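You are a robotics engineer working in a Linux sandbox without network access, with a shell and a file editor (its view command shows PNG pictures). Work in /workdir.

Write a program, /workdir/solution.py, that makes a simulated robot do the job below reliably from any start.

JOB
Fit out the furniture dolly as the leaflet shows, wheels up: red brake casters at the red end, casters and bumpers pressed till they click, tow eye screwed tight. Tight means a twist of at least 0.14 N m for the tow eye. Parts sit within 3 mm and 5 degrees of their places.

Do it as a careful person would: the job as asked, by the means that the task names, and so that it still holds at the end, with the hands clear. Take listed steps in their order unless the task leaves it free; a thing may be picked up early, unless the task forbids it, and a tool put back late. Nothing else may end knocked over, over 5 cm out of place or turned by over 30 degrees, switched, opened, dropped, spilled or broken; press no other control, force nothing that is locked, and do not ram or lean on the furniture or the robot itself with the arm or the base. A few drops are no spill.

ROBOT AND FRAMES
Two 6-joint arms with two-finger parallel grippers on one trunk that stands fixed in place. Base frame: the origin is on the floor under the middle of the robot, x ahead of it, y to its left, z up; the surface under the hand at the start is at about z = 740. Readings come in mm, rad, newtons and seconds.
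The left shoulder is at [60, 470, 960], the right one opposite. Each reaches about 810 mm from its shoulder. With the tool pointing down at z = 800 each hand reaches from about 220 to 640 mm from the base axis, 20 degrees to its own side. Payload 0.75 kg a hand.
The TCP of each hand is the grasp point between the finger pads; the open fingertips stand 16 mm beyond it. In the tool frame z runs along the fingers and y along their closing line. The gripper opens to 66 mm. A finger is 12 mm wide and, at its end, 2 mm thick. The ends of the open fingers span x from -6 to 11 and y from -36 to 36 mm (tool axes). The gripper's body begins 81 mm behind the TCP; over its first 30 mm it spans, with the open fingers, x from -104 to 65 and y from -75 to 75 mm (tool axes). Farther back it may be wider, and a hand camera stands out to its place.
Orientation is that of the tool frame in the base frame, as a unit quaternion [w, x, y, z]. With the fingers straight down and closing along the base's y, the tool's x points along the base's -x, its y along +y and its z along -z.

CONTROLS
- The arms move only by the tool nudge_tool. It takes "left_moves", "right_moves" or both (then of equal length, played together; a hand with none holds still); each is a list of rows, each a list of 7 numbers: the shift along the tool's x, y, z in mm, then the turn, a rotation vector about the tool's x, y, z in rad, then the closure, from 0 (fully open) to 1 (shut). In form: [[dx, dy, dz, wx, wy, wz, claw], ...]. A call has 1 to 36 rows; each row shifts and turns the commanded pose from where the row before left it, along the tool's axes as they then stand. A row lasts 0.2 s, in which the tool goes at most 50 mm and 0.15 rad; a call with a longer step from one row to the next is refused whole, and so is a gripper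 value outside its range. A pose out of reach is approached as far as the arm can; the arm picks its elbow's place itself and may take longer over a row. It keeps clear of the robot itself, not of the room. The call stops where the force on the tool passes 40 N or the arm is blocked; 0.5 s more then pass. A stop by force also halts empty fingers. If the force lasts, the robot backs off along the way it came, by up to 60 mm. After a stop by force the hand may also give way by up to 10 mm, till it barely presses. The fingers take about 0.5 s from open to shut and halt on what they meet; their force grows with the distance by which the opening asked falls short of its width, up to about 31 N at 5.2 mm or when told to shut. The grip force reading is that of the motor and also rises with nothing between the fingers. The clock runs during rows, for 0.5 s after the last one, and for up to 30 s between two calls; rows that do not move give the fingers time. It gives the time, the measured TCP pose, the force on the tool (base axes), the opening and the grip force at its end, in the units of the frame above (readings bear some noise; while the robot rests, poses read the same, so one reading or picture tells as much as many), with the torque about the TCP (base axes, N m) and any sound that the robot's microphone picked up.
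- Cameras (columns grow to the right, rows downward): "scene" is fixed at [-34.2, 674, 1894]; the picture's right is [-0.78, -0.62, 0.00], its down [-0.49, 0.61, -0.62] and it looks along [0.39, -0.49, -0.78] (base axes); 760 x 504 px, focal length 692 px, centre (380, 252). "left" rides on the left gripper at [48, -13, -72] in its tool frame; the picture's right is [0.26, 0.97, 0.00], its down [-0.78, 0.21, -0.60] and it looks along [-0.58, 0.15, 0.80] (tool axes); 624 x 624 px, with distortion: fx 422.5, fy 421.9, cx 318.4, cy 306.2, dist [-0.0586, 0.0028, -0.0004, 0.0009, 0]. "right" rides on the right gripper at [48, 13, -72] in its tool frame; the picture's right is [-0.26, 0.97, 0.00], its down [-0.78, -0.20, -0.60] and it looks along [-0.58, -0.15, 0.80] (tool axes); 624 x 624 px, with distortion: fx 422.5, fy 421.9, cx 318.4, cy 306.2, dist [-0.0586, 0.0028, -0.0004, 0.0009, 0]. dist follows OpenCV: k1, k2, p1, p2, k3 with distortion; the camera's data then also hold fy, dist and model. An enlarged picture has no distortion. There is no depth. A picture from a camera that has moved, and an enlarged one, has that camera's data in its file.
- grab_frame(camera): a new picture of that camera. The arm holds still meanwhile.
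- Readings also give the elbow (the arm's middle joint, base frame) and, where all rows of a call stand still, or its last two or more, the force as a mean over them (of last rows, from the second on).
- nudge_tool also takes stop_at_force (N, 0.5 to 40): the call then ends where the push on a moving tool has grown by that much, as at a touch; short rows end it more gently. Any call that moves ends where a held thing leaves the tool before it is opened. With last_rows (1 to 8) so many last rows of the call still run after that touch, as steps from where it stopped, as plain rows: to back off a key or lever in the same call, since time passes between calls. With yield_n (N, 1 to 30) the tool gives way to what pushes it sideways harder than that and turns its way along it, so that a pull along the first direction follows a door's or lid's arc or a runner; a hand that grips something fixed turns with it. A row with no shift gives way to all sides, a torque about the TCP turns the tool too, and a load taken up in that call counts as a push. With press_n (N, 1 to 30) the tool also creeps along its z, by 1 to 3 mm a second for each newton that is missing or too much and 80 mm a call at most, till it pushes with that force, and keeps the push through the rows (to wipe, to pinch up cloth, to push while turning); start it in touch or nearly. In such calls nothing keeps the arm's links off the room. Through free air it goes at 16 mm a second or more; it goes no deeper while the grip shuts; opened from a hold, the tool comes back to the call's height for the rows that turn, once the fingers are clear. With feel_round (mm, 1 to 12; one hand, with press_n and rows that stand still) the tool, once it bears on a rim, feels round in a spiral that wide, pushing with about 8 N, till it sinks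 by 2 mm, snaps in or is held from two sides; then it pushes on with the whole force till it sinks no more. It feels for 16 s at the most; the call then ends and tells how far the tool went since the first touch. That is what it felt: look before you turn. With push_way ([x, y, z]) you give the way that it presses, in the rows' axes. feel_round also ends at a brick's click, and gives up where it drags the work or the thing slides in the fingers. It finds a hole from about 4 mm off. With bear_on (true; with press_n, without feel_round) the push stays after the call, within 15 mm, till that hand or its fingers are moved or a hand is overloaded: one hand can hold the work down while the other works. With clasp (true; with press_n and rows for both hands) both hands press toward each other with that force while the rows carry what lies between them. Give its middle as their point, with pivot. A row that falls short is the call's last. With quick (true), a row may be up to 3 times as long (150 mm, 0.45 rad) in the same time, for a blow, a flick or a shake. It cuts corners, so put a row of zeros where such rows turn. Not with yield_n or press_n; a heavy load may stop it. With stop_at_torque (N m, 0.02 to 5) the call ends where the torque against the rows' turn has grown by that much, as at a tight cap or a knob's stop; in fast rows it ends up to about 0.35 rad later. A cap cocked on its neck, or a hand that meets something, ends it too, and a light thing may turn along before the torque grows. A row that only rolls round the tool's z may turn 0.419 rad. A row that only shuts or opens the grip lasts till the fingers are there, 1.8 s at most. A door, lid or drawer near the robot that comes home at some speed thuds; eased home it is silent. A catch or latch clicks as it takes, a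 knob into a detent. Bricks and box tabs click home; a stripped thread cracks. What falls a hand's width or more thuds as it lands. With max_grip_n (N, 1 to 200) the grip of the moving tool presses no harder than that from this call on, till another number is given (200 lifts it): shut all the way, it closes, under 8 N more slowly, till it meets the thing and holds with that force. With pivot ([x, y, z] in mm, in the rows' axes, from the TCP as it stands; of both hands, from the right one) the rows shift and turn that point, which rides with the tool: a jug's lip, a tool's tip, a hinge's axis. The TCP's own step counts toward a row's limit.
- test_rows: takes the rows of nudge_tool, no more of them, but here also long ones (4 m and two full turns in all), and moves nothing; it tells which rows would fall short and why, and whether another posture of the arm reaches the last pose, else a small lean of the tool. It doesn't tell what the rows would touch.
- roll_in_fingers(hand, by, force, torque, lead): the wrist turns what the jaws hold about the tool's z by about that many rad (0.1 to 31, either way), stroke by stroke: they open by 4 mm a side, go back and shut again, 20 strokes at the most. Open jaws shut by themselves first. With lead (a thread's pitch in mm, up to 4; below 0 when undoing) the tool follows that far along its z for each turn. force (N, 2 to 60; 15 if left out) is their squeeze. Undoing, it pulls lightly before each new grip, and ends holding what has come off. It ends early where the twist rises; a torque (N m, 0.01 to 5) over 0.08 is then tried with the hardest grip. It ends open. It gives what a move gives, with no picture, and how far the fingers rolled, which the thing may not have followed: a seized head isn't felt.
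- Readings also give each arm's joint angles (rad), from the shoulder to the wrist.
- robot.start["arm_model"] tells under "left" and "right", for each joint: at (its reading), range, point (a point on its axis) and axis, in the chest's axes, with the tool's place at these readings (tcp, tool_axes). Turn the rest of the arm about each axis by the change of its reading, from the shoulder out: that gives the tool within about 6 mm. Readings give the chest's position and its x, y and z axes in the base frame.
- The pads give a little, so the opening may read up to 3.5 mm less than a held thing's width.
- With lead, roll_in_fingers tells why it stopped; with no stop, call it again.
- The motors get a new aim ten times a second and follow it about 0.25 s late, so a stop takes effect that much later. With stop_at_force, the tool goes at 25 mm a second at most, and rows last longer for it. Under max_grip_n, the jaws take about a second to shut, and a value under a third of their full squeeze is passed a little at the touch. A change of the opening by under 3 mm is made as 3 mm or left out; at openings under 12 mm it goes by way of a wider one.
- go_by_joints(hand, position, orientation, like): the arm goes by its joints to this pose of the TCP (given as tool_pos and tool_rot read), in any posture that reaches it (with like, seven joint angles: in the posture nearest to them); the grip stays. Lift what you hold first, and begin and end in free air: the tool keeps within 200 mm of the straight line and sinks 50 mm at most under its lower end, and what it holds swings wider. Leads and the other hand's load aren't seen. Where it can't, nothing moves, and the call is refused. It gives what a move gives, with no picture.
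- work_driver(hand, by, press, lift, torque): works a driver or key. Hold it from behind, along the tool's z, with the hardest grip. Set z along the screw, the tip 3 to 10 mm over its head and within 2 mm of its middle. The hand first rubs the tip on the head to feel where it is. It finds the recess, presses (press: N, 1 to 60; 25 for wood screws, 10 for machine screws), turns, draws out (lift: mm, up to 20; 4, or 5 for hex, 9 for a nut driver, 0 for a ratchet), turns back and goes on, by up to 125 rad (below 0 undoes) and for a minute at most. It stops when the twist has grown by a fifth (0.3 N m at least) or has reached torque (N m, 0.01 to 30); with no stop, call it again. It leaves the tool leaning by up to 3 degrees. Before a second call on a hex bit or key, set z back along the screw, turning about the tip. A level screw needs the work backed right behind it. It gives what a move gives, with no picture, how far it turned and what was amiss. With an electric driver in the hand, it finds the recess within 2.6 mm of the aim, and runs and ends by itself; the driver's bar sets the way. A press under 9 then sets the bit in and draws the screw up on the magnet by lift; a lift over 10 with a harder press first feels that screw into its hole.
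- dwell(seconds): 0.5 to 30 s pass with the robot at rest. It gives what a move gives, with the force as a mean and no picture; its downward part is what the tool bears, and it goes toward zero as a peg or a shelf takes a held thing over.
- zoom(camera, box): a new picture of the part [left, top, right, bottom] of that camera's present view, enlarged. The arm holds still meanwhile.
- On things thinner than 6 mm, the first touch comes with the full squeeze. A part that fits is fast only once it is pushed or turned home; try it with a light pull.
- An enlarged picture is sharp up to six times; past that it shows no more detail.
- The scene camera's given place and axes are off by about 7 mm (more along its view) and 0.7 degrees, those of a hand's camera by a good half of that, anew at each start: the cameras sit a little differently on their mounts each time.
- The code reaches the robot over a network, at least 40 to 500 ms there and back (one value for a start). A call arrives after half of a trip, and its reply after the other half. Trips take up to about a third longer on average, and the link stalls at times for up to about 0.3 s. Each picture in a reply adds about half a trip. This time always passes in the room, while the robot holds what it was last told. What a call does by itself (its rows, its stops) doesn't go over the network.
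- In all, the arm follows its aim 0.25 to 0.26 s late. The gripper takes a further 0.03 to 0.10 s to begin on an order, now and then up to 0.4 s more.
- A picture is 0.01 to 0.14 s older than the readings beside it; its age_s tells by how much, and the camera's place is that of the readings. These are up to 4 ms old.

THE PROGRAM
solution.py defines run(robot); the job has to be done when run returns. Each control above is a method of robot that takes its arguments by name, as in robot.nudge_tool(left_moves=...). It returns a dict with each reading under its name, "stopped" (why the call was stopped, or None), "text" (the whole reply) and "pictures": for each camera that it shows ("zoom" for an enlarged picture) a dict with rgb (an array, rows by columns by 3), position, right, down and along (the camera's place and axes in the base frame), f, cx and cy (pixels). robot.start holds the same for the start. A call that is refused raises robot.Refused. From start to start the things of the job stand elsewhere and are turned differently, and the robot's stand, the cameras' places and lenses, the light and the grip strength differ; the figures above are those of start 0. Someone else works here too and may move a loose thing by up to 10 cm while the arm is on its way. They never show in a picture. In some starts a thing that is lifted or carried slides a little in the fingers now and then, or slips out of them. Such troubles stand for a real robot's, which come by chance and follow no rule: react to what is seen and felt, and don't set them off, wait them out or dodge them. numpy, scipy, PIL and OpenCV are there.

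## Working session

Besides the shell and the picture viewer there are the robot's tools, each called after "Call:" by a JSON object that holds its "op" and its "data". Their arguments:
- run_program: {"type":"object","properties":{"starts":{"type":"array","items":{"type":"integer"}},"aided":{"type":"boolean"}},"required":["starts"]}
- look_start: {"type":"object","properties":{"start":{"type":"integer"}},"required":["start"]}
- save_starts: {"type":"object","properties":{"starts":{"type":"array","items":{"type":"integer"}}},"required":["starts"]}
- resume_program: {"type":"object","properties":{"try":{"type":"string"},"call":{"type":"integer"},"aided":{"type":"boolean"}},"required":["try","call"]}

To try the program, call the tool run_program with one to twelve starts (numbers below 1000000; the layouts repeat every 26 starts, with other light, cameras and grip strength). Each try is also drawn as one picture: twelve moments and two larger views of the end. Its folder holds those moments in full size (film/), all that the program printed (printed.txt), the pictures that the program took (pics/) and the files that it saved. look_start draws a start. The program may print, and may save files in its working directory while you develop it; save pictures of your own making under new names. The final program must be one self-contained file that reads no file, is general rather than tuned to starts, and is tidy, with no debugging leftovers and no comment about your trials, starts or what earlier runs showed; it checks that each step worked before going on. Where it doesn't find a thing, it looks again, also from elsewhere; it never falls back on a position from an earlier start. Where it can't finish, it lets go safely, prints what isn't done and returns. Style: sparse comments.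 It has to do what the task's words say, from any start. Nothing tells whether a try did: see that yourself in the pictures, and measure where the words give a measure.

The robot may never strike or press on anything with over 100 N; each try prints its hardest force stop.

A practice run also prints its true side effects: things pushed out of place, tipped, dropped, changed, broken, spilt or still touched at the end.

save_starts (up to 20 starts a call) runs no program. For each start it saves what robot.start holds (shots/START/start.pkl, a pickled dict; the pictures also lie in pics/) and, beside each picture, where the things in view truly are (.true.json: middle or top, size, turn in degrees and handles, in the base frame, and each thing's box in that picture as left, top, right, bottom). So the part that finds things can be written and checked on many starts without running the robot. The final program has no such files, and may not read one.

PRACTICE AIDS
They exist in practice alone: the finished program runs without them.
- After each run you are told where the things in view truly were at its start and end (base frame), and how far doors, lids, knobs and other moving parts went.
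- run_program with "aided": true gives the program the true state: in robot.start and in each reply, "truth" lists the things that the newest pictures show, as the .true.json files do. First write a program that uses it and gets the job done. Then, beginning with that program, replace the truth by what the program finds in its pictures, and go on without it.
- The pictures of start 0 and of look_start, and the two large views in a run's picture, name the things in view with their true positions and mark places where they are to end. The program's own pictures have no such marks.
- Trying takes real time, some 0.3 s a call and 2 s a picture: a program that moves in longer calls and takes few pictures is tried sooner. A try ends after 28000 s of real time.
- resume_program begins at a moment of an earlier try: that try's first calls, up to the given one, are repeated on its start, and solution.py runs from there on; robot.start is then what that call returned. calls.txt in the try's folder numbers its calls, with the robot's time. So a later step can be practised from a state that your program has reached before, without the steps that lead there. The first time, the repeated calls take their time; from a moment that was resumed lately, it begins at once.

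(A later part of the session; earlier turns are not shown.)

Call:
{"op": "run_program", "data": {"starts": [26,34,53,54,55,56,57,58,59,61,62,63], "aided": true}}

```text
start 26: the program ran to its end; ended at 97 s after 42 calls; force stops 0; side effects: none; picture: runs/019_start26/film.png
truly, at the start (base frame, mm): dolly frame middle [535.0, 15.0, 760.0], turned -1.0 degrees; caster bushing middle [692.0, 365.0, 759.0], turned -130.0 degrees; caster bushing middle [398.0, 342.0, 759.0], turned -112.0 degrees; caster bushing middle [391.0, 171.0, 759.0], turned 13.0 degrees; caster bushing middle [540.0, 183.0, 759.0], turned -171.0 degrees; plain caster middle [455.0, -199.0, 784.0], turned 19.0 degrees; plain caster middle [511.0, -323.0, 756.0], turned 61.0 degrees; brake caster middle [539.0, -170.0, 784.0], turned 19.0 degrees; brake caster middle [562.0, -236.0, 784.0], turned 19.0 degrees; end bumper middle [359.0, 268.0, 753.0], turned -73.0 degrees; end bumper middle [348.0, -181.0, 753.0], turned 22.0 degrees; tow eye middle [579.0, 283.0, 789.0], turned -88.0 degrees; caster wheel middle [466.0, -195.0, 817.0], turned to -0.0 degrees (shut 0.0, open 360.0); caster wheel middle [541.0, -170.0, 817.0], turned to 0.0 degrees (shut 0.0, open 360.0); caster wheel middle [564.0, -236.0, 817.0], turned to 0.0 degrees (shut 0.0, open 360.0); caster block middle [502.0, -220.0, 757.0], turned -71.0 degrees
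truly, at the end (base frame, mm): dolly frame middle [535.0, 15.0, 760.0], turned -1.0 degrees; caster bushing middle [692.0, 365.0, 759.0], turned -130.0 degrees; caster bushing middle [398.0, 342.0, 759.0], turned -112.0 degrees; caster bushing middle [391.0, 171.0, 759.0], turned 13.0 degrees; caster bushing middle [540.0, 183.0, 759.0], turned -171.0 degrees; plain caster middle [455.0, -199.0, 784.0], turned 19.0 degrees; plain caster middle [511.0, -323.0, 756.0], turned 61.0 degrees; brake caster middle [539.0, -170.0, 784.0], turned 19.0 degrees; brake caster middle [562.0, -236.0, 784.0], turned 19.0 degrees; end bumper middle [359.0, 268.0, 753.0], turned -73.0 degrees; end bumper middle [348.0, -181.0, 753.0], turned 22.0 degrees; tow eye middle [579.0, 283.0, 789.0], turned -88.0 degrees; caster wheel middle [466.0, -195.0, 817.0], turned to -0.0 degrees (shut 0.0, open 360.0); caster wheel middle [541.0, -170.0, 817.0], turned to 0.0 degrees (shut 0.0, open 360.0); caster block middle [502.0, -220.0, 757.0], turned -71.0 degrees; caster wheel middle [564.0, -236.0, 817.0], turned to 0.0 degrees (shut 0.0, open 360.0)
truly, parts that move: caster wheel turns from 0 (shut) to 360 (open) degrees: -0 at the start, -0 to -0 on the way, -0 at the end; caster wheel turns from 0 (shut) to 360 (open) degrees: 0 at the start, 0 to 0 on the way, 0 at the end; caster wheel turns from 0 (shut) to 360 (open) degrees: 0 at the start, 0 to 0 on the way, 0 at the end; caster wheel turns from 0 (shut) to 360 (open) degrees: 0 at the start, 0 to 0 on the way, -0 at the end; caster wheel turns from 0 (shut) to 360 (open) degrees: 0 at the start, 0 to 0 on the way, 0 at the end

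start 34: the program ran to its end; ended at 95 s after 42 calls; force stops 0; side effects: none; picture: runs/019_start34/film.png
truly, at the start (base frame, mm): dolly frame middle [456.0, 92.0, 760.0], turned -91.0 degrees; caster bushing middle [679.0, 243.0, 759.0], turned 44.0 degrees; caster bushing middle [302.0, 66.0, 759.0], turned 148.0 degrees; caster bushing middle [637.0, 173.0, 759.0], turned -37.0 degrees; caster bushing middle [424.0, 422.0, 759.0], turned 133.0 degrees; plain caster middle [575.0, -134.0, 784.0], turned -19.0 degrees; plain caster middle [552.0, -200.0, 784.0], turned -19.0 degrees; brake caster middle [659.0, -164.0, 784.0], turned -19.0 degrees; brake caster middle [636.0, -230.0, 784.0], turned -19.0 degrees; end bumper middle [337.0, 318.0, 753.0], turned 60.0 degrees; end bumper middle [428.0, -156.0, 753.0], turned 119.0 degrees; tow eye middle [554.0, 329.0, 789.0], turned -92.0 degrees; bushing block middle [499.0, 331.0, 757.0], turned -92.0 degrees; caster wheel middle [586.0, -138.0, 817.0], turned to -0.0 degrees (shut 0.0, open 360.0); caster wheel middle [562.0, -204.0, 817.0], turned to -0.0 degrees (shut 0.0, open 360.0); caster block middle [599.0, -180.0, 757.0], turned -109.0 degrees
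truly, at the end (base frame, mm): dolly frame middle [456.0, 92.0, 760.0], turned -91.0 degrees; caster bushing middle [679.0, 243.0, 759.0], turned 44.0 degrees; caster bushing middle [302.0, 66.0, 759.0], turned 148.0 degrees; caster bushing middle [637.0, 173.0, 759.0], turned -37.0 degrees; caster bushing middle [424.0, 422.0, 759.0], turned 133.0 degrees; plain caster middle [575.0, -134.0, 784.0], turned -19.0 degrees; plain caster middle [552.0, -200.0, 784.0], turned -19.0 degrees; brake caster middle [659.0, -164.0, 784.0], turned -19.0 degrees; brake caster middle [636.0, -230.0, 784.0], turned -19.0 degrees; end bumper middle [337.0, 318.0, 753.0], turned 60.0 degrees; end bumper middle [428.0, -156.0, 753.0], turned 119.0 degrees; tow eye middle [554.0, 329.0, 789.0], turned -92.0 degrees; caster wheel middle [586.0, -138.0, 817.0], turned to -0.0 degrees (shut 0.0, open 360.0); caster wheel middle [562.0, -204.0, 817.0], turned to -0.0 degrees (shut 0.0, open 360.0); caster block middle [599.0, -180.0, 757.0], turned -109.0 degrees; bushing block middle [499.0, 331.0, 757.0], turned -92.0 degrees
truly, parts that move: caster wheel turns from 0 (shut) to 360 (open) degrees: -0 at the start, -0 to -0 on the way, -0 at the end; caster wheel turns from 0 (shut) to 360 (open) degrees: -0 at the start, -0 to -0 on the way, -0 at the end; caster wheel turns from 0 (shut) to 360 (open) degrees: -0 at the start, -0 to -0 on the way, -0 at the end; caster wheel turns from 0 (shut) to 360 (open) degrees: 0 at the start, 0 to 0 on the way, 0 at the end; caster wheel turns from 0 (shut) to 360 (open) degrees: 0 at the start, 0 to 0 on the way, 0 at the end

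start 53: the program ran to its end; ended at 96 s after 42 calls; force stops 0; side effects: none; picture: runs/019_start53/film.png
truly, at the start (base frame, mm): dolly frame middle [481.0, 0.0, 760.0], turned 10.0 degrees; caster bushing middle [616.0, 180.0, 759.0], turned -80.0 degrees; caster bushing middle [701.0, 321.0, 759.0], turned 19.0 degrees; caster bushing middle [358.0, 324.0, 759.0], turned -5.0 degrees; caster bushing middle [366.0, 223.0, 759.0], turned 41.0 degrees; plain caster middle [487.0, -229.0, 784.0], turned -17.0 degrees; plain caster middle [466.0, -296.0, 784.0], turned -17.0 degrees; brake caster middle [572.0, -256.0, 784.0], turned -17.0 degrees; brake caster middle [551.0, -323.0, 784.0], turned -17.0 degrees; end bumper middle [304.0, 234.0, 753.0], turned -4.0 degrees; end bumper middle [385.0, -224.0, 753.0], turned 170.0 degrees; tow eye middle [541.0, 286.0, 789.0], turned -90.0 degrees; caster wheel middle [498.0, -233.0, 817.0], turned to -0.0 degrees (shut 0.0, open 360.0); bushing block middle [486.0, 287.0, 757.0], turned -90.0 degrees; caster wheel middle [477.0, -300.0, 817.0], turned to -0.0 degrees (shut 0.0, open 360.0); caster wheel middle [574.0, -257.0, 817.0], turned to 0.0 degrees (shut 0.0, open 360.0)
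truly, at the end (base frame, mm): dolly frame middle [481.0, 0.0, 760.0], turned 10.0 degrees; caster bushing middle [616.0, 180.0, 759.0], turned -80.0 degrees; caster bushing middle [701.0, 321.0, 759.0], turned 19.0 degrees; caster bushing middle [358.0, 324.0, 759.0], turned -5.0 degrees; caster bushing middle [366.0, 223.0, 759.0], turned 41.0 degrees; plain caster middle [487.0, -229.0, 784.0], turned -17.0 degrees; plain caster middle [466.0, -296.0, 784.0], turned -17.0 degrees; brake caster middle [572.0, -256.0, 784.0], turned -17.0 degrees; brake caster middle [551.0, -323.0, 784.0], turned -17.0 degrees; end bumper middle [304.0, 234.0, 753.0], turned -4.0 degrees; end bumper middle [385.0, -224.0, 753.0], turned 170.0 degrees; tow eye middle [541.0, 286.0, 789.0], turned -90.0 degrees; caster wheel middle [498.0, -233.0, 817.0], turned to -0.0 degrees (shut 0.0, open 360.0); caster wheel middle [477.0, -300.0, 817.0], turned to -0.0 degrees (shut 0.0, open 360.0); caster wheel middle [574.0, -257.0, 817.0], turned to 0.0 degrees (shut 0.0, open 360.0); caster block middle [512.0, -274.0, 757.0], turned -107.0 degrees
truly, parts that move: caster wheel turns from 0 (shut) to 360 (open) degrees: -0 at the start, -0 to -0 on the way, -0 at the end; caster wheel turns from 0 (shut) to 360 (open) degrees: -0 at the start, -0 to -0 on the way, -0 at the end; caster wheel turns from 0 (shut) to 360 (open) degrees: 0 at the start, 0 to 0 on the way, 0 at the end; caster wheel turns from 0 (shut) to 360 (open) degrees: -0 at the start, -0 to -0 on the way, -0 at the end; caster wheel turns from 0 (shut) to 360 (open) degrees: 0 at the start, 0 to 0 on the way, 0 at the end

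start 54: the program ran to its end; ended at 101 s after 42 calls; force stops 0; side effects: none; picture: runs/019_start54/film.png
truly, at the start (base frame, mm): dolly frame middle [422.0, 87.0, 760.0], turned -177.0 degrees; caster bushing middle [436.0, 366.0, 759.0], turned -158.0 degrees; caster bushing middle [648.0, 304.0, 759.0], turned -112.0 degrees; caster bushing middle [649.0, 239.0, 759.0], turned 66.0 degrees; caster bushing middle [384.0, -74.0, 759.0], turned 34.0 degrees; plain caster middle [414.0, -226.0, 784.0], turned 6.0 degrees; plain caster middle [422.0, -296.0, 784.0], turned 6.0 degrees; brake caster middle [525.0, -119.0, 754.0], turned 28.0 degrees; brake caster middle [546.0, -297.0, 755.0], turned 109.0 degrees; end bumper middle [351.0, 333.0, 753.0], turned 40.0 degrees; end bumper middle [353.0, -138.0, 753.0], turned -93.0 degrees; tow eye middle [545.0, 285.0, 789.0], turned -90.0 degrees; bushing block middle [490.0, 285.0, 757.0], turned -90.0 degrees; caster wheel middle [425.0, -225.0, 817.0], turned to 0.0 degrees (shut 0.0, open 360.0); caster wheel middle [433.0, -295.0, 817.0], turned to -0.0 degrees (shut 0.0, open 360.0); caster block middle [455.0, -257.0, 757.0], turned -84.0 degrees
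truly, at the end (base frame, mm): dolly frame middle [422.0, 87.0, 760.0], turned -177.0 degrees; caster bushing middle [436.0, 366.0, 759.0], turned -158.0 degrees; caster bushing middle [648.0, 304.0, 759.0], turned -112.0 degrees; caster bushing middle [649.0, 239.0, 759.0], turned 66.0 degrees; caster bushing middle [384.0, -74.0, 759.0], turned 34.0 degrees; plain caster middle [414.0, -226.0, 784.0], turned 6.0 degrees; plain caster middle [422.0, -296.0, 784.0], turned 6.0 degrees; brake caster middle [525.0, -119.0, 754.0], turned 28.0 degrees; brake caster middle [546.0, -297.0, 755.0], turned 109.0 degrees; end bumper middle [351.0, 333.0, 753.0], turned 40.0 degrees; end bumper middle [353.0, -138.0, 753.0], turned -93.0 degrees; tow eye middle [545.0, 285.0, 789.0], turned -90.0 degrees; caster wheel middle [425.0, -225.0, 817.0], turned to 0.0 degrees (shut 0.0, open 360.0); caster wheel middle [542.0, -148.0, 754.0], turned to -0.0 degrees (shut 0.0, open 360.0); caster wheel middle [433.0, -295.0, 817.0], turned to -0.0 degrees (shut 0.0, open 360.0); caster block middle [455.0, -257.0, 757.0], turned -84.0 degrees
truly, parts that move: caster wheel turns from 0 (shut) to 360 (open) degrees: 0 at the start, 0 to 0 on the way, 0 at the end; caster wheel turns from 0 (shut) to 360 (open) degrees: -0 at the start, -0 to -0 on the way, -0 at the end; caster wheel turns from 0 (shut) to 360 (open) degrees: -0 at the start, -0 to -0 on the way, -0 at the end; caster wheel turns from 0 (shut) to 360 (open) degrees: 0 at the start, 0 to 0 on the way, 0 at the end; caster wheel turns from 0 (shut) to 360 (open) degrees: -0 at the start, -0 to -0 on the way, -0 at the end

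start 55: the program ran to its end; ended at 99 s after 42 calls; force stops 0; side effects: none; picture: runs/019_start55/film.png
truly, at the start (base frame, mm): dolly frame middle [550.0, 127.0, 760.0], turned -83.0 degrees; caster bushing middle [330.0, 296.0, 759.0], turned 49.0 degrees; caster bushing middle [333.0, 104.0, 759.0], turned -39.0 degrees; caster bushing middle [627.0, 439.0, 764.0], turned 91.0 degrees; caster bushing middle [410.0, 350.0, 759.0], turned -2.0 degrees; plain caster middle [504.0, -146.0, 784.0], turned -3.0 degrees; plain caster middle [500.0, -216.0, 784.0], turned -3.0 degrees; brake caster middle [593.0, -151.0, 784.0], turned -3.0 degrees; brake caster middle [590.0, -221.0, 784.0], turned -3.0 degrees; end bumper middle [377.0, 440.0, 753.0], turned -83.0 degrees; end bumper middle [367.0, -113.0, 753.0], turned -95.0 degrees; tow eye middle [599.0, 375.0, 789.0], turned -95.0 degrees; caster wheel middle [516.0, -147.0, 817.0], turned to -0.0 degrees (shut 0.0, open 360.0); bushing block middle [545.0, 380.0, 757.0], turned -95.0 degrees; caster wheel middle [512.0, -217.0, 817.0], turned to -0.0 degrees (shut 0.0, open 360.0); caster wheel middle [595.0, -151.0, 817.0], turned to 0.0 degrees (shut 0.0, open 360.0)
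truly, at the end (base frame, mm): dolly frame middle [550.0, 127.0, 760.0], turned -83.0 degrees; caster bushing middle [330.0, 296.0, 759.0], turned 49.0 degrees; caster bushing middle [333.0, 104.0, 759.0], turned -39.0 degrees; caster bushing middle [627.0, 439.0, 764.0], turned 91.0 degrees; caster bushing middle [410.0, 350.0, 759.0], turned -2.0 degrees; plain caster middle [504.0, -146.0, 784.0], turned -3.0 degrees; plain caster middle [500.0, -216.0, 784.0], turned -3.0 degrees; brake caster middle [593.0, -151.0, 784.0], turned -3.0 degrees; brake caster middle [590.0, -221.0, 784.0], turned -3.0 degrees; end bumper middle [377.0, 440.0, 753.0], turned -83.0 degrees; end bumper middle [367.0, -113.0, 753.0], turned -95.0 degrees; tow eye middle [599.0, 375.0, 789.0], turned -95.0 degrees; caster wheel middle [516.0, -147.0, 817.0], turned to -0.0 degrees (shut 0.0, open 360.0); caster wheel middle [512.0, -217.0, 817.0], turned to -0.0 degrees (shut 0.0, open 360.0); caster wheel middle [595.0, -151.0, 817.0], turned to 0.0 degrees (shut 0.0, open 360.0); caster block middle [540.0, -183.0, 757.0], turned -93.0 degrees
truly, parts that move: caster wheel turns from 0 (shut) to 360 (open) degrees: -0 at the start, -0 to -0 on the way, -0 at the end; caster wheel turns from 0 (shut) to 360 (open) degrees: -0 at the start, -0 to -0 on the way, -0 at the end; caster wheel turns from 0 (shut) to 360 (open) degrees: 0 at the start, 0 to 0 on the way, 0 at the end; caster wheel turns from 0 (shut) to 360 (open) degrees: -0 at the start, -0 to -0 on the way, -0 at the end; caster wheel turns from 0 (shut) to 360 (open) degrees: 0 at the start, 0 to 0 on the way, 0 at the end

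start 56: the program ran to its end; ended at 94 s after 42 calls; force stops 0; side effects: none; picture: runs/019_start56/film.png
truly, at the start (base frame, mm): dolly frame middle [555.0, 27.0, 760.0], turned 86.0 degrees; caster bushing middle [360.0, 291.0, 759.0], turned -104.0 degrees; caster bushing middle [367.0, 212.0, 759.0], turned -158.0 degrees; caster bushing middle [308.0, 231.0, 759.0], turned 60.0 degrees; caster bushing middle [548.0, 368.0, 751.0], turned 0.0 degrees; plain caster middle [536.0, -241.0, 784.0], turned 27.0 degrees; plain caster middle [568.0, -303.0, 784.0], turned 27.0 degrees; brake caster middle [616.0, -200.0, 784.0], turned 27.0 degrees; brake caster middle [648.0, -263.0, 784.0], turned 27.0 degrees; end bumper middle [377.0, 111.0, 753.0], turned 25.0 degrees; end bumper middle [361.0, -153.0, 753.0], turned -92.0 degrees; tow eye middle [550.0, 279.0, 789.0], turned -95.0 degrees; bushing block middle [496.0, 284.0, 757.0], turned -95.0 degrees; top hub middle [330.0, -710.0, 756.0], turned 90.0 degrees; tension knob middle [330.0, -620.0, 752.0], turned 90.0 degrees; new brake middle [440.0, -710.0, 756.0], turned 90.0 degrees
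truly, at the end (base frame, mm): dolly frame middle [555.0, 27.0, 760.0], turned 86.0 degrees; caster bushing middle [360.0, 291.0, 759.0], turned -104.0 degrees; caster bushing middle [367.0, 212.0, 759.0], turned -158.0 degrees; caster bushing middle [308.0, 231.0, 759.0], turned 60.0 degrees; caster bushing middle [548.0, 368.0, 751.0], turned 0.0 degrees; plain caster middle [536.0, -241.0, 784.0], turned 27.0 degrees; plain caster middle [568.0, -303.0, 784.0], turned 27.0 degrees; brake caster middle [616.0, -200.0, 784.0], turned 27.0 degrees; brake caster middle [648.0, -263.0, 784.0], turned 27.0 degrees; end bumper middle [377.0, 111.0, 753.0], turned 25.0 degrees; end bumper middle [361.0, -153.0, 753.0], turned -92.0 degrees; tow eye middle [550.0, 279.0, 789.0], turned -95.0 degrees; caster wheel middle [547.0, -236.0, 817.0], turned to -0.0 degrees (shut 0.0, open 360.0); caster wheel middle [618.0, -199.0, 817.0], turned to 0.0 degrees (shut 0.0, open 360.0); caster wheel middle [578.0, -298.0, 817.0], turned to -0.0 degrees (shut 0.0, open 360.0); bushing block middle [496.0, 284.0, 757.0], turned -95.0 degrees
truly, parts that move: caster wheel turns from 0 (shut) to 360 (open) degrees: -0 at the start, -0 to -0 on the way, -0 at the end; caster wheel turns from 0 (shut) to 360 (open) degrees: -0 at the start, -0 to -0 on the way, -0 at the end; caster wheel turns from 0 (shut) to 360 (open) degrees: -0 at the start, -0 to -0 on the way, -0 at the end; caster wheel turns from 0 (shut) to 360 (open) degrees: 0 at the start, 0 to 0 on the way, 0 at the end; caster wheel turns from 0 (shut) to 360 (open) degrees: 0 at the start, 0 to 0 on the way, 0 at the end

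start 57: the program ran to its end; ended at 96 s after 42 calls; force stops 0; side effects: none; picture: runs/019_start57/film.png
truly, at the start (base frame, mm): dolly frame middle [510.0, -75.0, 760.0], turned -90.0 degrees; caster bushing middle [619.0, 267.0, 759.0], turned -1.0 degrees; caster bushing middle [669.0, -91.0, 759.0], turned -169.0 degrees; caster bushing middle [423.0, 204.0, 759.0], turned 22.0 degrees; caster bushing middle [408.0, 145.0, 759.0], turned -1.0 degrees; plain caster middle [572.0, -292.0, 784.0], turned -13.0 degrees; plain caster middle [507.0, -371.0, 756.0], turned -12.0 degrees; brake caster middle [660.0, -312.0, 784.0], turned -13.0 degrees; brake caster middle [618.0, -403.0, 779.0], turned 88.0 degrees; end bumper middle [348.0, -11.0, 753.0], turned -2.0 degrees; end bumper middle [418.0, -335.0, 753.0], turned -165.0 degrees; tow eye middle [636.0, 162.0, 789.0], turned -97.0 degrees; caster wheel middle [584.0, -294.0, 817.0], turned to 0.0 degrees (shut 0.0, open 360.0); caster wheel middle [512.0, -406.0, 753.0], turned to 0.0 degrees (shut 0.0, open 360.0); caster wheel middle [662.0, -312.0, 817.0], turned to 0.0 degrees (shut 0.0, open 360.0); caster block middle [601.0, -334.0, 757.0], turned -103.0 degrees
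truly, at the end (base frame, mm): dolly frame middle [510.0, -75.0, 760.0], turned -90.0 degrees; caster bushing middle [619.0, 267.0, 759.0], turned -1.0 degrees; caster bushing middle [669.0, -91.0, 759.0], turned -169.0 degrees; caster bushing middle [423.0, 204.0, 759.0], turned 22.0 degrees; caster bushing middle [408.0, 145.0, 759.0], turned -1.0 degrees; plain caster middle [572.0, -292.0, 784.0], turned -13.0 degrees; plain caster middle [507.0, -371.0, 756.0], turned -12.0 degrees; brake caster middle [660.0, -312.0, 784.0], turned -13.0 degrees; brake caster middle [618.0, -403.0, 779.0], turned 88.0 degrees; end bumper middle [348.0, -11.0, 753.0], turned -2.0 degrees; end bumper middle [418.0, -335.0, 753.0], turned -165.0 degrees; tow eye middle [636.0, 162.0, 789.0], turned -97.0 degrees; caster wheel middle [584.0, -294.0, 817.0], turned to 0.0 degrees (shut 0.0, open 360.0); bushing block middle [581.0, 169.0, 757.0], turned -97.0 degrees; caster wheel middle [662.0, -312.0, 817.0], turned to 0.0 degrees (shut 0.0, open 360.0); caster block middle [601.0, -334.0, 757.0], turned -103.0 degrees
truly, parts that move: caster wheel turns from 0 (shut) to 360 (open) degrees: 0 at the start, 0 to 0 on the way, 0 at the end; caster wheel turns from 0 (shut) to 360 (open) degrees: 0 at the start, 0 to 0 on the way, 0 at the end; caster wheel turns from 0 (shut) to 360 (open) degrees: 0 at the start, 0 to 0 on the way, 0 at the end; caster wheel turns from 0 (shut) to 360 (open) degrees: 0 at the start, 0 to 0 on the way, 0 at the end; caster wheel turns from 0 (shut) to 360 (open) degrees: 0 at the start, 0 to 0 on the way, 0 at the end

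start 58: the program ran to its end; ended at 96 s after 42 calls; force stops 0; side effects: none; picture: runs/019_start58/film.png
truly, at the start (base frame, mm): dolly frame middle [505.0, 60.0, 760.0], turned -1.0 degrees; caster bushing middle [365.0, 240.0, 759.0], turned 111.0 degrees; caster bushing middle [574.0, 256.0, 759.0], turned 93.0 degrees; caster bushing middle [391.0, 391.0, 759.0], turned 154.0 degrees; caster bushing middle [483.0, 319.0, 764.0], turned 83.0 degrees; plain caster middle [462.0, -142.0, 784.0], turned 23.0 degrees; plain caster middle [489.0, -207.0, 784.0], turned 23.0 degrees; brake caster middle [545.0, -108.0, 784.0], turned 23.0 degrees; brake caster middle [572.0, -172.0, 784.0], turned 23.0 degrees; end bumper middle [449.0, 235.0, 753.0], turned 10.0 degrees; end bumper middle [374.0, -162.0, 753.0], turned -26.0 degrees; tow eye middle [595.0, 384.0, 789.0], turned -90.0 degrees; caster wheel middle [473.0, -138.0, 817.0], turned to -0.0 degrees (shut 0.0, open 360.0); caster wheel middle [500.0, -203.0, 817.0], turned to -0.0 degrees (shut 0.0, open 360.0); caster wheel middle [547.0, -107.0, 817.0], turned to 0.0 degrees (shut 0.0, open 360.0); caster wheel middle [574.0, -172.0, 817.0], turned to 0.0 degrees (shut 0.0, open 360.0)
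truly, at the end (base frame, mm): dolly frame middle [505.0, 60.0, 760.0], turned -1.0 degrees; caster bushing middle [365.0, 240.0, 759.0], turned 111.0 degrees; caster bushing middle [574.0, 256.0, 759.0], turned 93.0 degrees; caster bushing middle [391.0, 391.0, 759.0], turned 154.0 degrees; caster bushing middle [483.0, 319.0, 764.0], turned 83.0 degrees; plain caster middle [462.0, -142.0, 784.0], turned 23.0 degrees; plain caster middle [489.0, -207.0, 784.0], turned 23.0 degrees; brake caster middle [545.0, -108.0, 784.0], turned 23.0 degrees; brake caster middle [572.0, -172.0, 784.0], turned 23.0 degrees; end bumper middle [449.0, 235.0, 753.0], turned 10.0 degrees; end bumper middle [374.0, -162.0, 753.0], turned -26.0 degrees; tow eye middle [595.0, 384.0, 789.0], turned -90.0 degrees; caster wheel middle [473.0, -138.0, 817.0], turned to -0.0 degrees (shut 0.0, open 360.0); caster wheel middle [547.0, -107.0, 817.0], turned to 0.0 degrees (shut 0.0, open 360.0); caster wheel middle [500.0, -203.0, 817.0], turned to -0.0 degrees (shut 0.0, open 360.0); caster wheel middle [574.0, -172.0, 817.0], turned to 0.0 degrees (shut 0.0, open 360.0)
truly, parts that move: caster wheel turns from 0 (shut) to 360 (open) degrees: -0 at the start, -0 to -0 on the way, -0 at the end; caster wheel turns from 0 (shut) to 360 (open) degrees: -0 at the start, -0 to -0 on the way, -0 at the end; caster wheel turns from 0 (shut) to 360 (open) degrees: 0 at the start, 0 to 0 on the way, 0 at the end; caster wheel turns from 0 (shut) to 360 (open) degrees: 0 at the start, 0 to 0 on the way, 0 at the end

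start 59: the program ran to its end; ended at 94 s after 42 calls; force stops 0; side effects: none; picture: runs/019_start59/film.png
truly, at the start (base frame, mm): dolly frame middle [530.0, 39.0, 760.0], turned 179.0 degrees; caster bushing middle [293.0, 388.0, 759.0], turned -110.0 degrees; caster bushing middle [431.0, 225.0, 759.0], turned -10.0 degrees; caster bushing middle [537.0, 228.0, 759.0], turned 63.0 degrees; caster bushing middle [296.0, 177.0, 759.0], turned -143.0 degrees; plain caster middle [451.0, -139.0, 784.0], turned 4.0 degrees; plain caster middle [466.0, -240.0, 784.0], turned 41.0 degrees; brake caster middle [644.0, -162.0, 754.0], turned -41.0 degrees; brake caster middle [544.0, -254.0, 755.0], turned 71.0 degrees; end bumper middle [338.0, 267.0, 753.0], turned -27.0 degrees; end bumper middle [367.0, -255.0, 753.0], turned 174.0 degrees; tow eye middle [558.0, 317.0, 789.0], turned -92.0 degrees; caster wheel middle [463.0, -138.0, 817.0], turned to -0.0 degrees (shut 0.0, open 360.0); caster wheel middle [474.0, -235.0, 817.0], turned to -0.1 degrees (shut 0.0, open 360.0); caster block middle [491.0, -171.0, 757.0], turned -86.0 degrees; bushing block middle [503.0, 319.0, 757.0], turned -92.0 degrees
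truly, at the end (base frame, mm): dolly frame middle [530.0, 39.0, 760.0], turned 179.0 degrees; caster bushing middle [293.0, 388.0, 759.0], turned -110.0 degrees; caster bushing middle [431.0, 225.0, 759.0], turned -10.0 degrees; caster bushing middle [537.0, 228.0, 759.0], turned 63.0 degrees; caster bushing middle [296.0, 177.0, 759.0], turned -143.0 degrees; plain caster middle [451.0, -139.0, 784.0], turned 4.0 degrees; plain caster middle [466.0, -240.0, 784.0], turned 41.0 degrees; brake caster middle [644.0, -162.0, 754.0], turned -41.0 degrees; brake caster middle [544.0, -254.0, 755.0], turned 71.0 degrees; end bumper middle [338.0, 267.0, 753.0], turned -27.0 degrees; end bumper middle [367.0, -255.0, 753.0], turned 174.0 degrees; tow eye middle [558.0, 317.0, 789.0], turned -92.0 degrees; caster wheel middle [463.0, -138.0, 817.0], turned to -0.0 degrees (shut 0.0, open 360.0); caster wheel middle [474.0, -235.0, 817.0], turned to -0.1 degrees (shut 0.0, open 360.0); caster block middle [491.0, -171.0, 757.0], turned -86.0 degrees; bushing block middle [503.0, 319.0, 757.0], turned -92.0 degrees
truly, parts that move: caster wheel turns from 0 (shut) to 360 (open) degrees: -0 at the start, -0 to -0 on the way, -0 at the end; caster wheel turns from 0 (shut) to 360 (open) degrees: -0.1 at the start, -0.1 to -0.1 on the way, -0.1 at the end; caster wheel turns from 0 (shut) to 360 (open) degrees: -0 at the start, -0 to -0 on the way, -0 at the end; caster wheel turns from 0 (shut) to 360 (open) degrees: -0 at the start, -0 to -0 on the way, -0 at the end; caster wheel turns from 0 (shut) to 360 (open) degrees: 6.7 at the start, 6.7 to 6.7 on the way, 6.7 at the end

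start 61: the program ran to its end; ended at 92 s after 42 calls; force stops 0; side effects: none; picture: runs/019_start61/film.png
truly, at the start (base frame, mm): dolly frame middle [542.0, 29.0, 760.0], turned -11.0 degrees; caster bushing middle [681.0, 402.0, 759.0], turned 39.0 degrees; caster bushing middle [500.0, 246.0, 759.0], turned 62.0 degrees; caster bushing middle [679.0, 236.0, 759.0], turned -13.0 degrees; caster bushing middle [366.0, 380.0, 759.0], turned -26.0 degrees; plain caster middle [441.0, -191.0, 784.0], turned 4.0 degrees; plain caster middle [446.0, -260.0, 784.0], turned 4.0 degrees; brake caster middle [531.0, -184.0, 784.0], turned 4.0 degrees; brake caster middle [535.0, -254.0, 784.0], turned 4.0 degrees; end bumper middle [353.0, 296.0, 753.0], turned 124.0 degrees; end bumper middle [356.0, -174.0, 753.0], turned 1.0 degrees; tow eye middle [602.0, 331.0, 789.0], turned -88.0 degrees; caster wheel middle [453.0, -190.0, 817.0], turned to -0.0 degrees (shut 0.0, open 360.0); caster wheel middle [458.0, -260.0, 817.0], turned to -0.0 degrees (shut 0.0, open 360.0); caster wheel middle [533.0, -184.0, 817.0], turned to 0.0 degrees (shut 0.0, open 360.0); caster wheel middle [537.0, -254.0, 817.0], turned to 0.0 degrees (shut 0.0, open 360.0)
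truly, at the end (base frame, mm): dolly frame middle [542.0, 29.0, 760.0], turned -11.0 degrees; caster bushing middle [681.0, 402.0, 759.0], turned 39.0 degrees; caster bushing middle [500.0, 246.0, 759.0], turned 62.0 degrees; caster bushing middle [679.0, 236.0, 759.0], turned -13.0 degrees; caster bushing middle [366.0, 380.0, 759.0], turned -26.0 degrees; plain caster middle [441.0, -191.0, 784.0], turned 4.0 degrees; plain caster middle [446.0, -260.0, 784.0], turned 4.0 degrees; brake caster middle [531.0, -184.0, 784.0], turned 4.0 degrees; brake caster middle [535.0, -254.0, 784.0], turned 4.0 degrees; end bumper middle [353.0, 296.0, 753.0], turned 124.0 degrees; end bumper middle [356.0, -174.0, 753.0], turned 1.0 degrees; tow eye middle [602.0, 331.0, 789.0], turned -88.0 degrees; caster wheel middle [453.0, -190.0, 817.0], turned to -0.0 degrees (shut 0.0, open 360.0); caster wheel middle [533.0, -184.0, 817.0], turned to 0.0 degrees (shut 0.0, open 360.0); caster wheel middle [458.0, -260.0, 817.0], turned to -0.0 degrees (shut 0.0, open 360.0); caster block middle [481.0, -223.0, 757.0], turned -86.0 degrees
truly, parts that move: caster wheel turns from 0 (shut) to 360 (open) degrees: -0 at the start, -0 to -0 on the way, -0 at the end; caster wheel turns from 0 (shut) to 360 (open) degrees: -0 at the start, -0 to -0 on the way, -0 at the end; caster wheel turns from 0 (shut) to 360 (open) degrees: 0 at the start, 0 to 0 on the way, 0 at the end; caster wheel turns from 0 (shut) to 360 (open) degrees: 0 at the start, 0 to 0 on the way, 0 at the end; caster wheel turns from 0 (shut) to 360 (open) degrees: -0 at the start, -0 to -0 on the way, -0 at the end

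start 62: the program ran to its end; ended at 112 s after 42 calls; force stops 0; side effects: none; picture: runs/019_start62/film.png
truly, at the start (base frame, mm): dolly frame middle [534.0, -16.0, 760.0], turned 96.0 degrees; caster bushing middle [387.0, 260.0, 759.0], turned 99.0 degrees; caster bushing middle [330.0, 246.0, 759.0], turned 154.0 degrees; caster bushing middle [368.0, 67.0, 759.0], turned -98.0 degrees; caster bushing middle [278.0, 231.0, 759.0], turned 0.0 degrees; plain caster middle [487.0, -244.0, 784.0], turned 5.0 degrees; plain caster middle [488.0, -378.0, 756.0], turned -107.0 degrees; brake caster middle [576.0, -236.0, 784.0], turned 5.0 degrees; brake caster middle [582.0, -306.0, 784.0], turned 5.0 degrees; end bumper middle [331.0, 159.0, 753.0], turned 180.0 degrees; end bumper middle [329.0, -251.0, 753.0], turned -21.0 degrees; tow eye middle [586.0, 239.0, 789.0], turned -99.0 degrees; caster wheel middle [498.0, -243.0, 817.0], turned to -0.0 degrees (shut 0.0, open 360.0); bushing block middle [532.0, 249.0, 757.0], turned -99.0 degrees; caster wheel middle [578.0, -236.0, 817.0], turned to 0.0 degrees (shut 0.0, open 360.0); caster block middle [527.0, -276.0, 757.0], turned -85.0 degrees
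truly, at the end (base frame, mm): dolly frame middle [534.0, -16.0, 760.0], turned 96.0 degrees; caster bushing middle [387.0, 260.0, 759.0], turned 99.0 degrees; caster bushing middle [330.0, 246.0, 759.0], turned 154.0 degrees; caster bushing middle [368.0, 67.0, 759.0], turned -98.0 degrees; caster bushing middle [278.0, 231.0, 759.0], turned 0.0 degrees; plain caster middle [487.0, -244.0, 784.0], turned 5.0 degrees; plain caster middle [488.0, -378.0, 756.0], turned -107.0 degrees; brake caster middle [576.0, -236.0, 784.0], turned 5.0 degrees; brake caster middle [582.0, -306.0, 784.0], turned 5.0 degrees; end bumper middle [331.0, 159.0, 753.0], turned 180.0 degrees; end bumper middle [329.0, -251.0, 753.0], turned -21.0 degrees; tow eye middle [586.0, 239.0, 789.0], turned -99.0 degrees; caster wheel middle [498.0, -243.0, 817.0], turned to -0.0 degrees (shut 0.0, open 360.0); caster wheel middle [578.0, -236.0, 817.0], turned to 0.0 degrees (shut 0.0, open 360.0); caster block middle [527.0, -276.0, 757.0], turned -85.0 degrees; caster wheel middle [584.0, -306.0, 817.0], turned to 0.0 degrees (shut 0.0, open 360.0)
truly, parts that move: caster wheel turns from 0 (shut) to 360 (open) degrees: -0 at the start, -0 to -0 on the way, -0 at the end; caster wheel turns from 0 (shut) to 360 (open) degrees: 0 at the start, 0 to 0 on the way, 0 at the end; caster wheel turns from 0 (shut) to 360 (open) degrees: 0 at the start, 0 to 0 on the way, 0 at the end; caster wheel turns from 0 (shut) to 360 (open) degrees: 0 at the start, 0 to 0 on the way, 0 at the end; caster wheel turns from 0 (shut) to 360 (open) degrees: 0 at the start, 0 to 0 on the way, 0 at the end

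start 63: the program ran to its end; ended at 97 s after 42 calls; force stops 0; side effects: none; picture: runs/019_start63/film.png
truly, at the start (base frame, mm): dolly frame middle [440.0, 100.0, 760.0], turned -89.0 degrees; caster bushing middle [587.0, 273.0, 759.0], turned 166.0 degrees; caster bushing middle [360.0, 329.0, 759.0], turned -71.0 degrees; caster bushing middle [448.0, 302.0, 759.0], turned 104.0 degrees; caster bushing middle [528.0, 304.0, 759.0], turned -39.0 degrees; plain caster middle [443.0, -105.0, 784.0], turned 0.0 degrees; plain caster middle [348.0, -207.0, 756.0], turned 91.0 degrees; brake caster middle [532.0, -105.0, 784.0], turned 0.0 degrees; brake caster middle [623.0, -246.0, 754.0], turned -41.0 degrees; end bumper middle [351.0, 419.0, 753.0], turned 17.0 degrees; end bumper middle [312.0, -144.0, 753.0], turned -98.0 degrees; tow eye middle [541.0, 408.0, 789.0], turned -89.0 degrees; caster wheel middle [454.0, -105.0, 817.0], turned to -0.0 degrees (shut 0.0, open 360.0); bushing block middle [486.0, 408.0, 757.0], turned -89.0 degrees; caster wheel middle [534.0, -105.0, 817.0], turned to 0.0 degrees (shut 0.0, open 360.0); caster wheel middle [381.0, -195.0, 753.0], turned to 0.0 degrees (shut 0.0, open 360.0)
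truly, at the end (base frame, mm): dolly frame middle [440.0, 100.0, 760.0], turned -89.0 degrees; caster bushing middle [587.0, 273.0, 759.0], turned 166.0 degrees; caster bushing middle [360.0, 329.0, 759.0], turned -71.0 degrees; caster bushing middle [448.0, 302.0, 759.0], turned 104.0 degrees; caster bushing middle [528.0, 304.0, 759.0], turned -39.0 degrees; plain caster middle [443.0, -105.0, 784.0], turned 0.0 degrees; plain caster middle [348.0, -207.0, 756.0], turned 91.0 degrees; brake caster middle [532.0, -105.0, 784.0], turned 0.0 degrees; brake caster middle [623.0, -246.0, 754.0], turned -41.0 degrees; end bumper middle [351.0, 419.0, 753.0], turned 17.0 degrees; end bumper middle [312.0, -144.0, 753.0], turned -98.0 degrees; tow eye middle [541.0, 408.0, 789.0], turned -89.0 degrees; caster wheel middle [454.0, -105.0, 817.0], turned to -0.0 degrees (shut 0.0, open 360.0); caster wheel middle [534.0, -105.0, 817.0], turned to 0.0 degrees (shut 0.0, open 360.0); caster block middle [480.0, -140.0, 757.0], turned -90.0 degrees; caster wheel middle [381.0, -195.0, 753.0], turned to 0.0 degrees (shut 0.0, open 360.0)
truly, parts that move: caster wheel turns from 0 (shut) to 360 (open) degrees: -0 at the start, -0 to -0 on the way, -0 at the end; caster wheel turns from 0 (shut) to 360 (open) degrees: 0 at the start, 0 to 0 on the way, 0 at the end; caster wheel turns from 0 (shut) to 360 (open) degrees: 0 at the start, 0 to 0 on the way, 0 at the end; caster wheel turns from 0 (shut) to 360 (open) degrees: -0 at the start, -0 to -0 on the way, -0 at the end
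```

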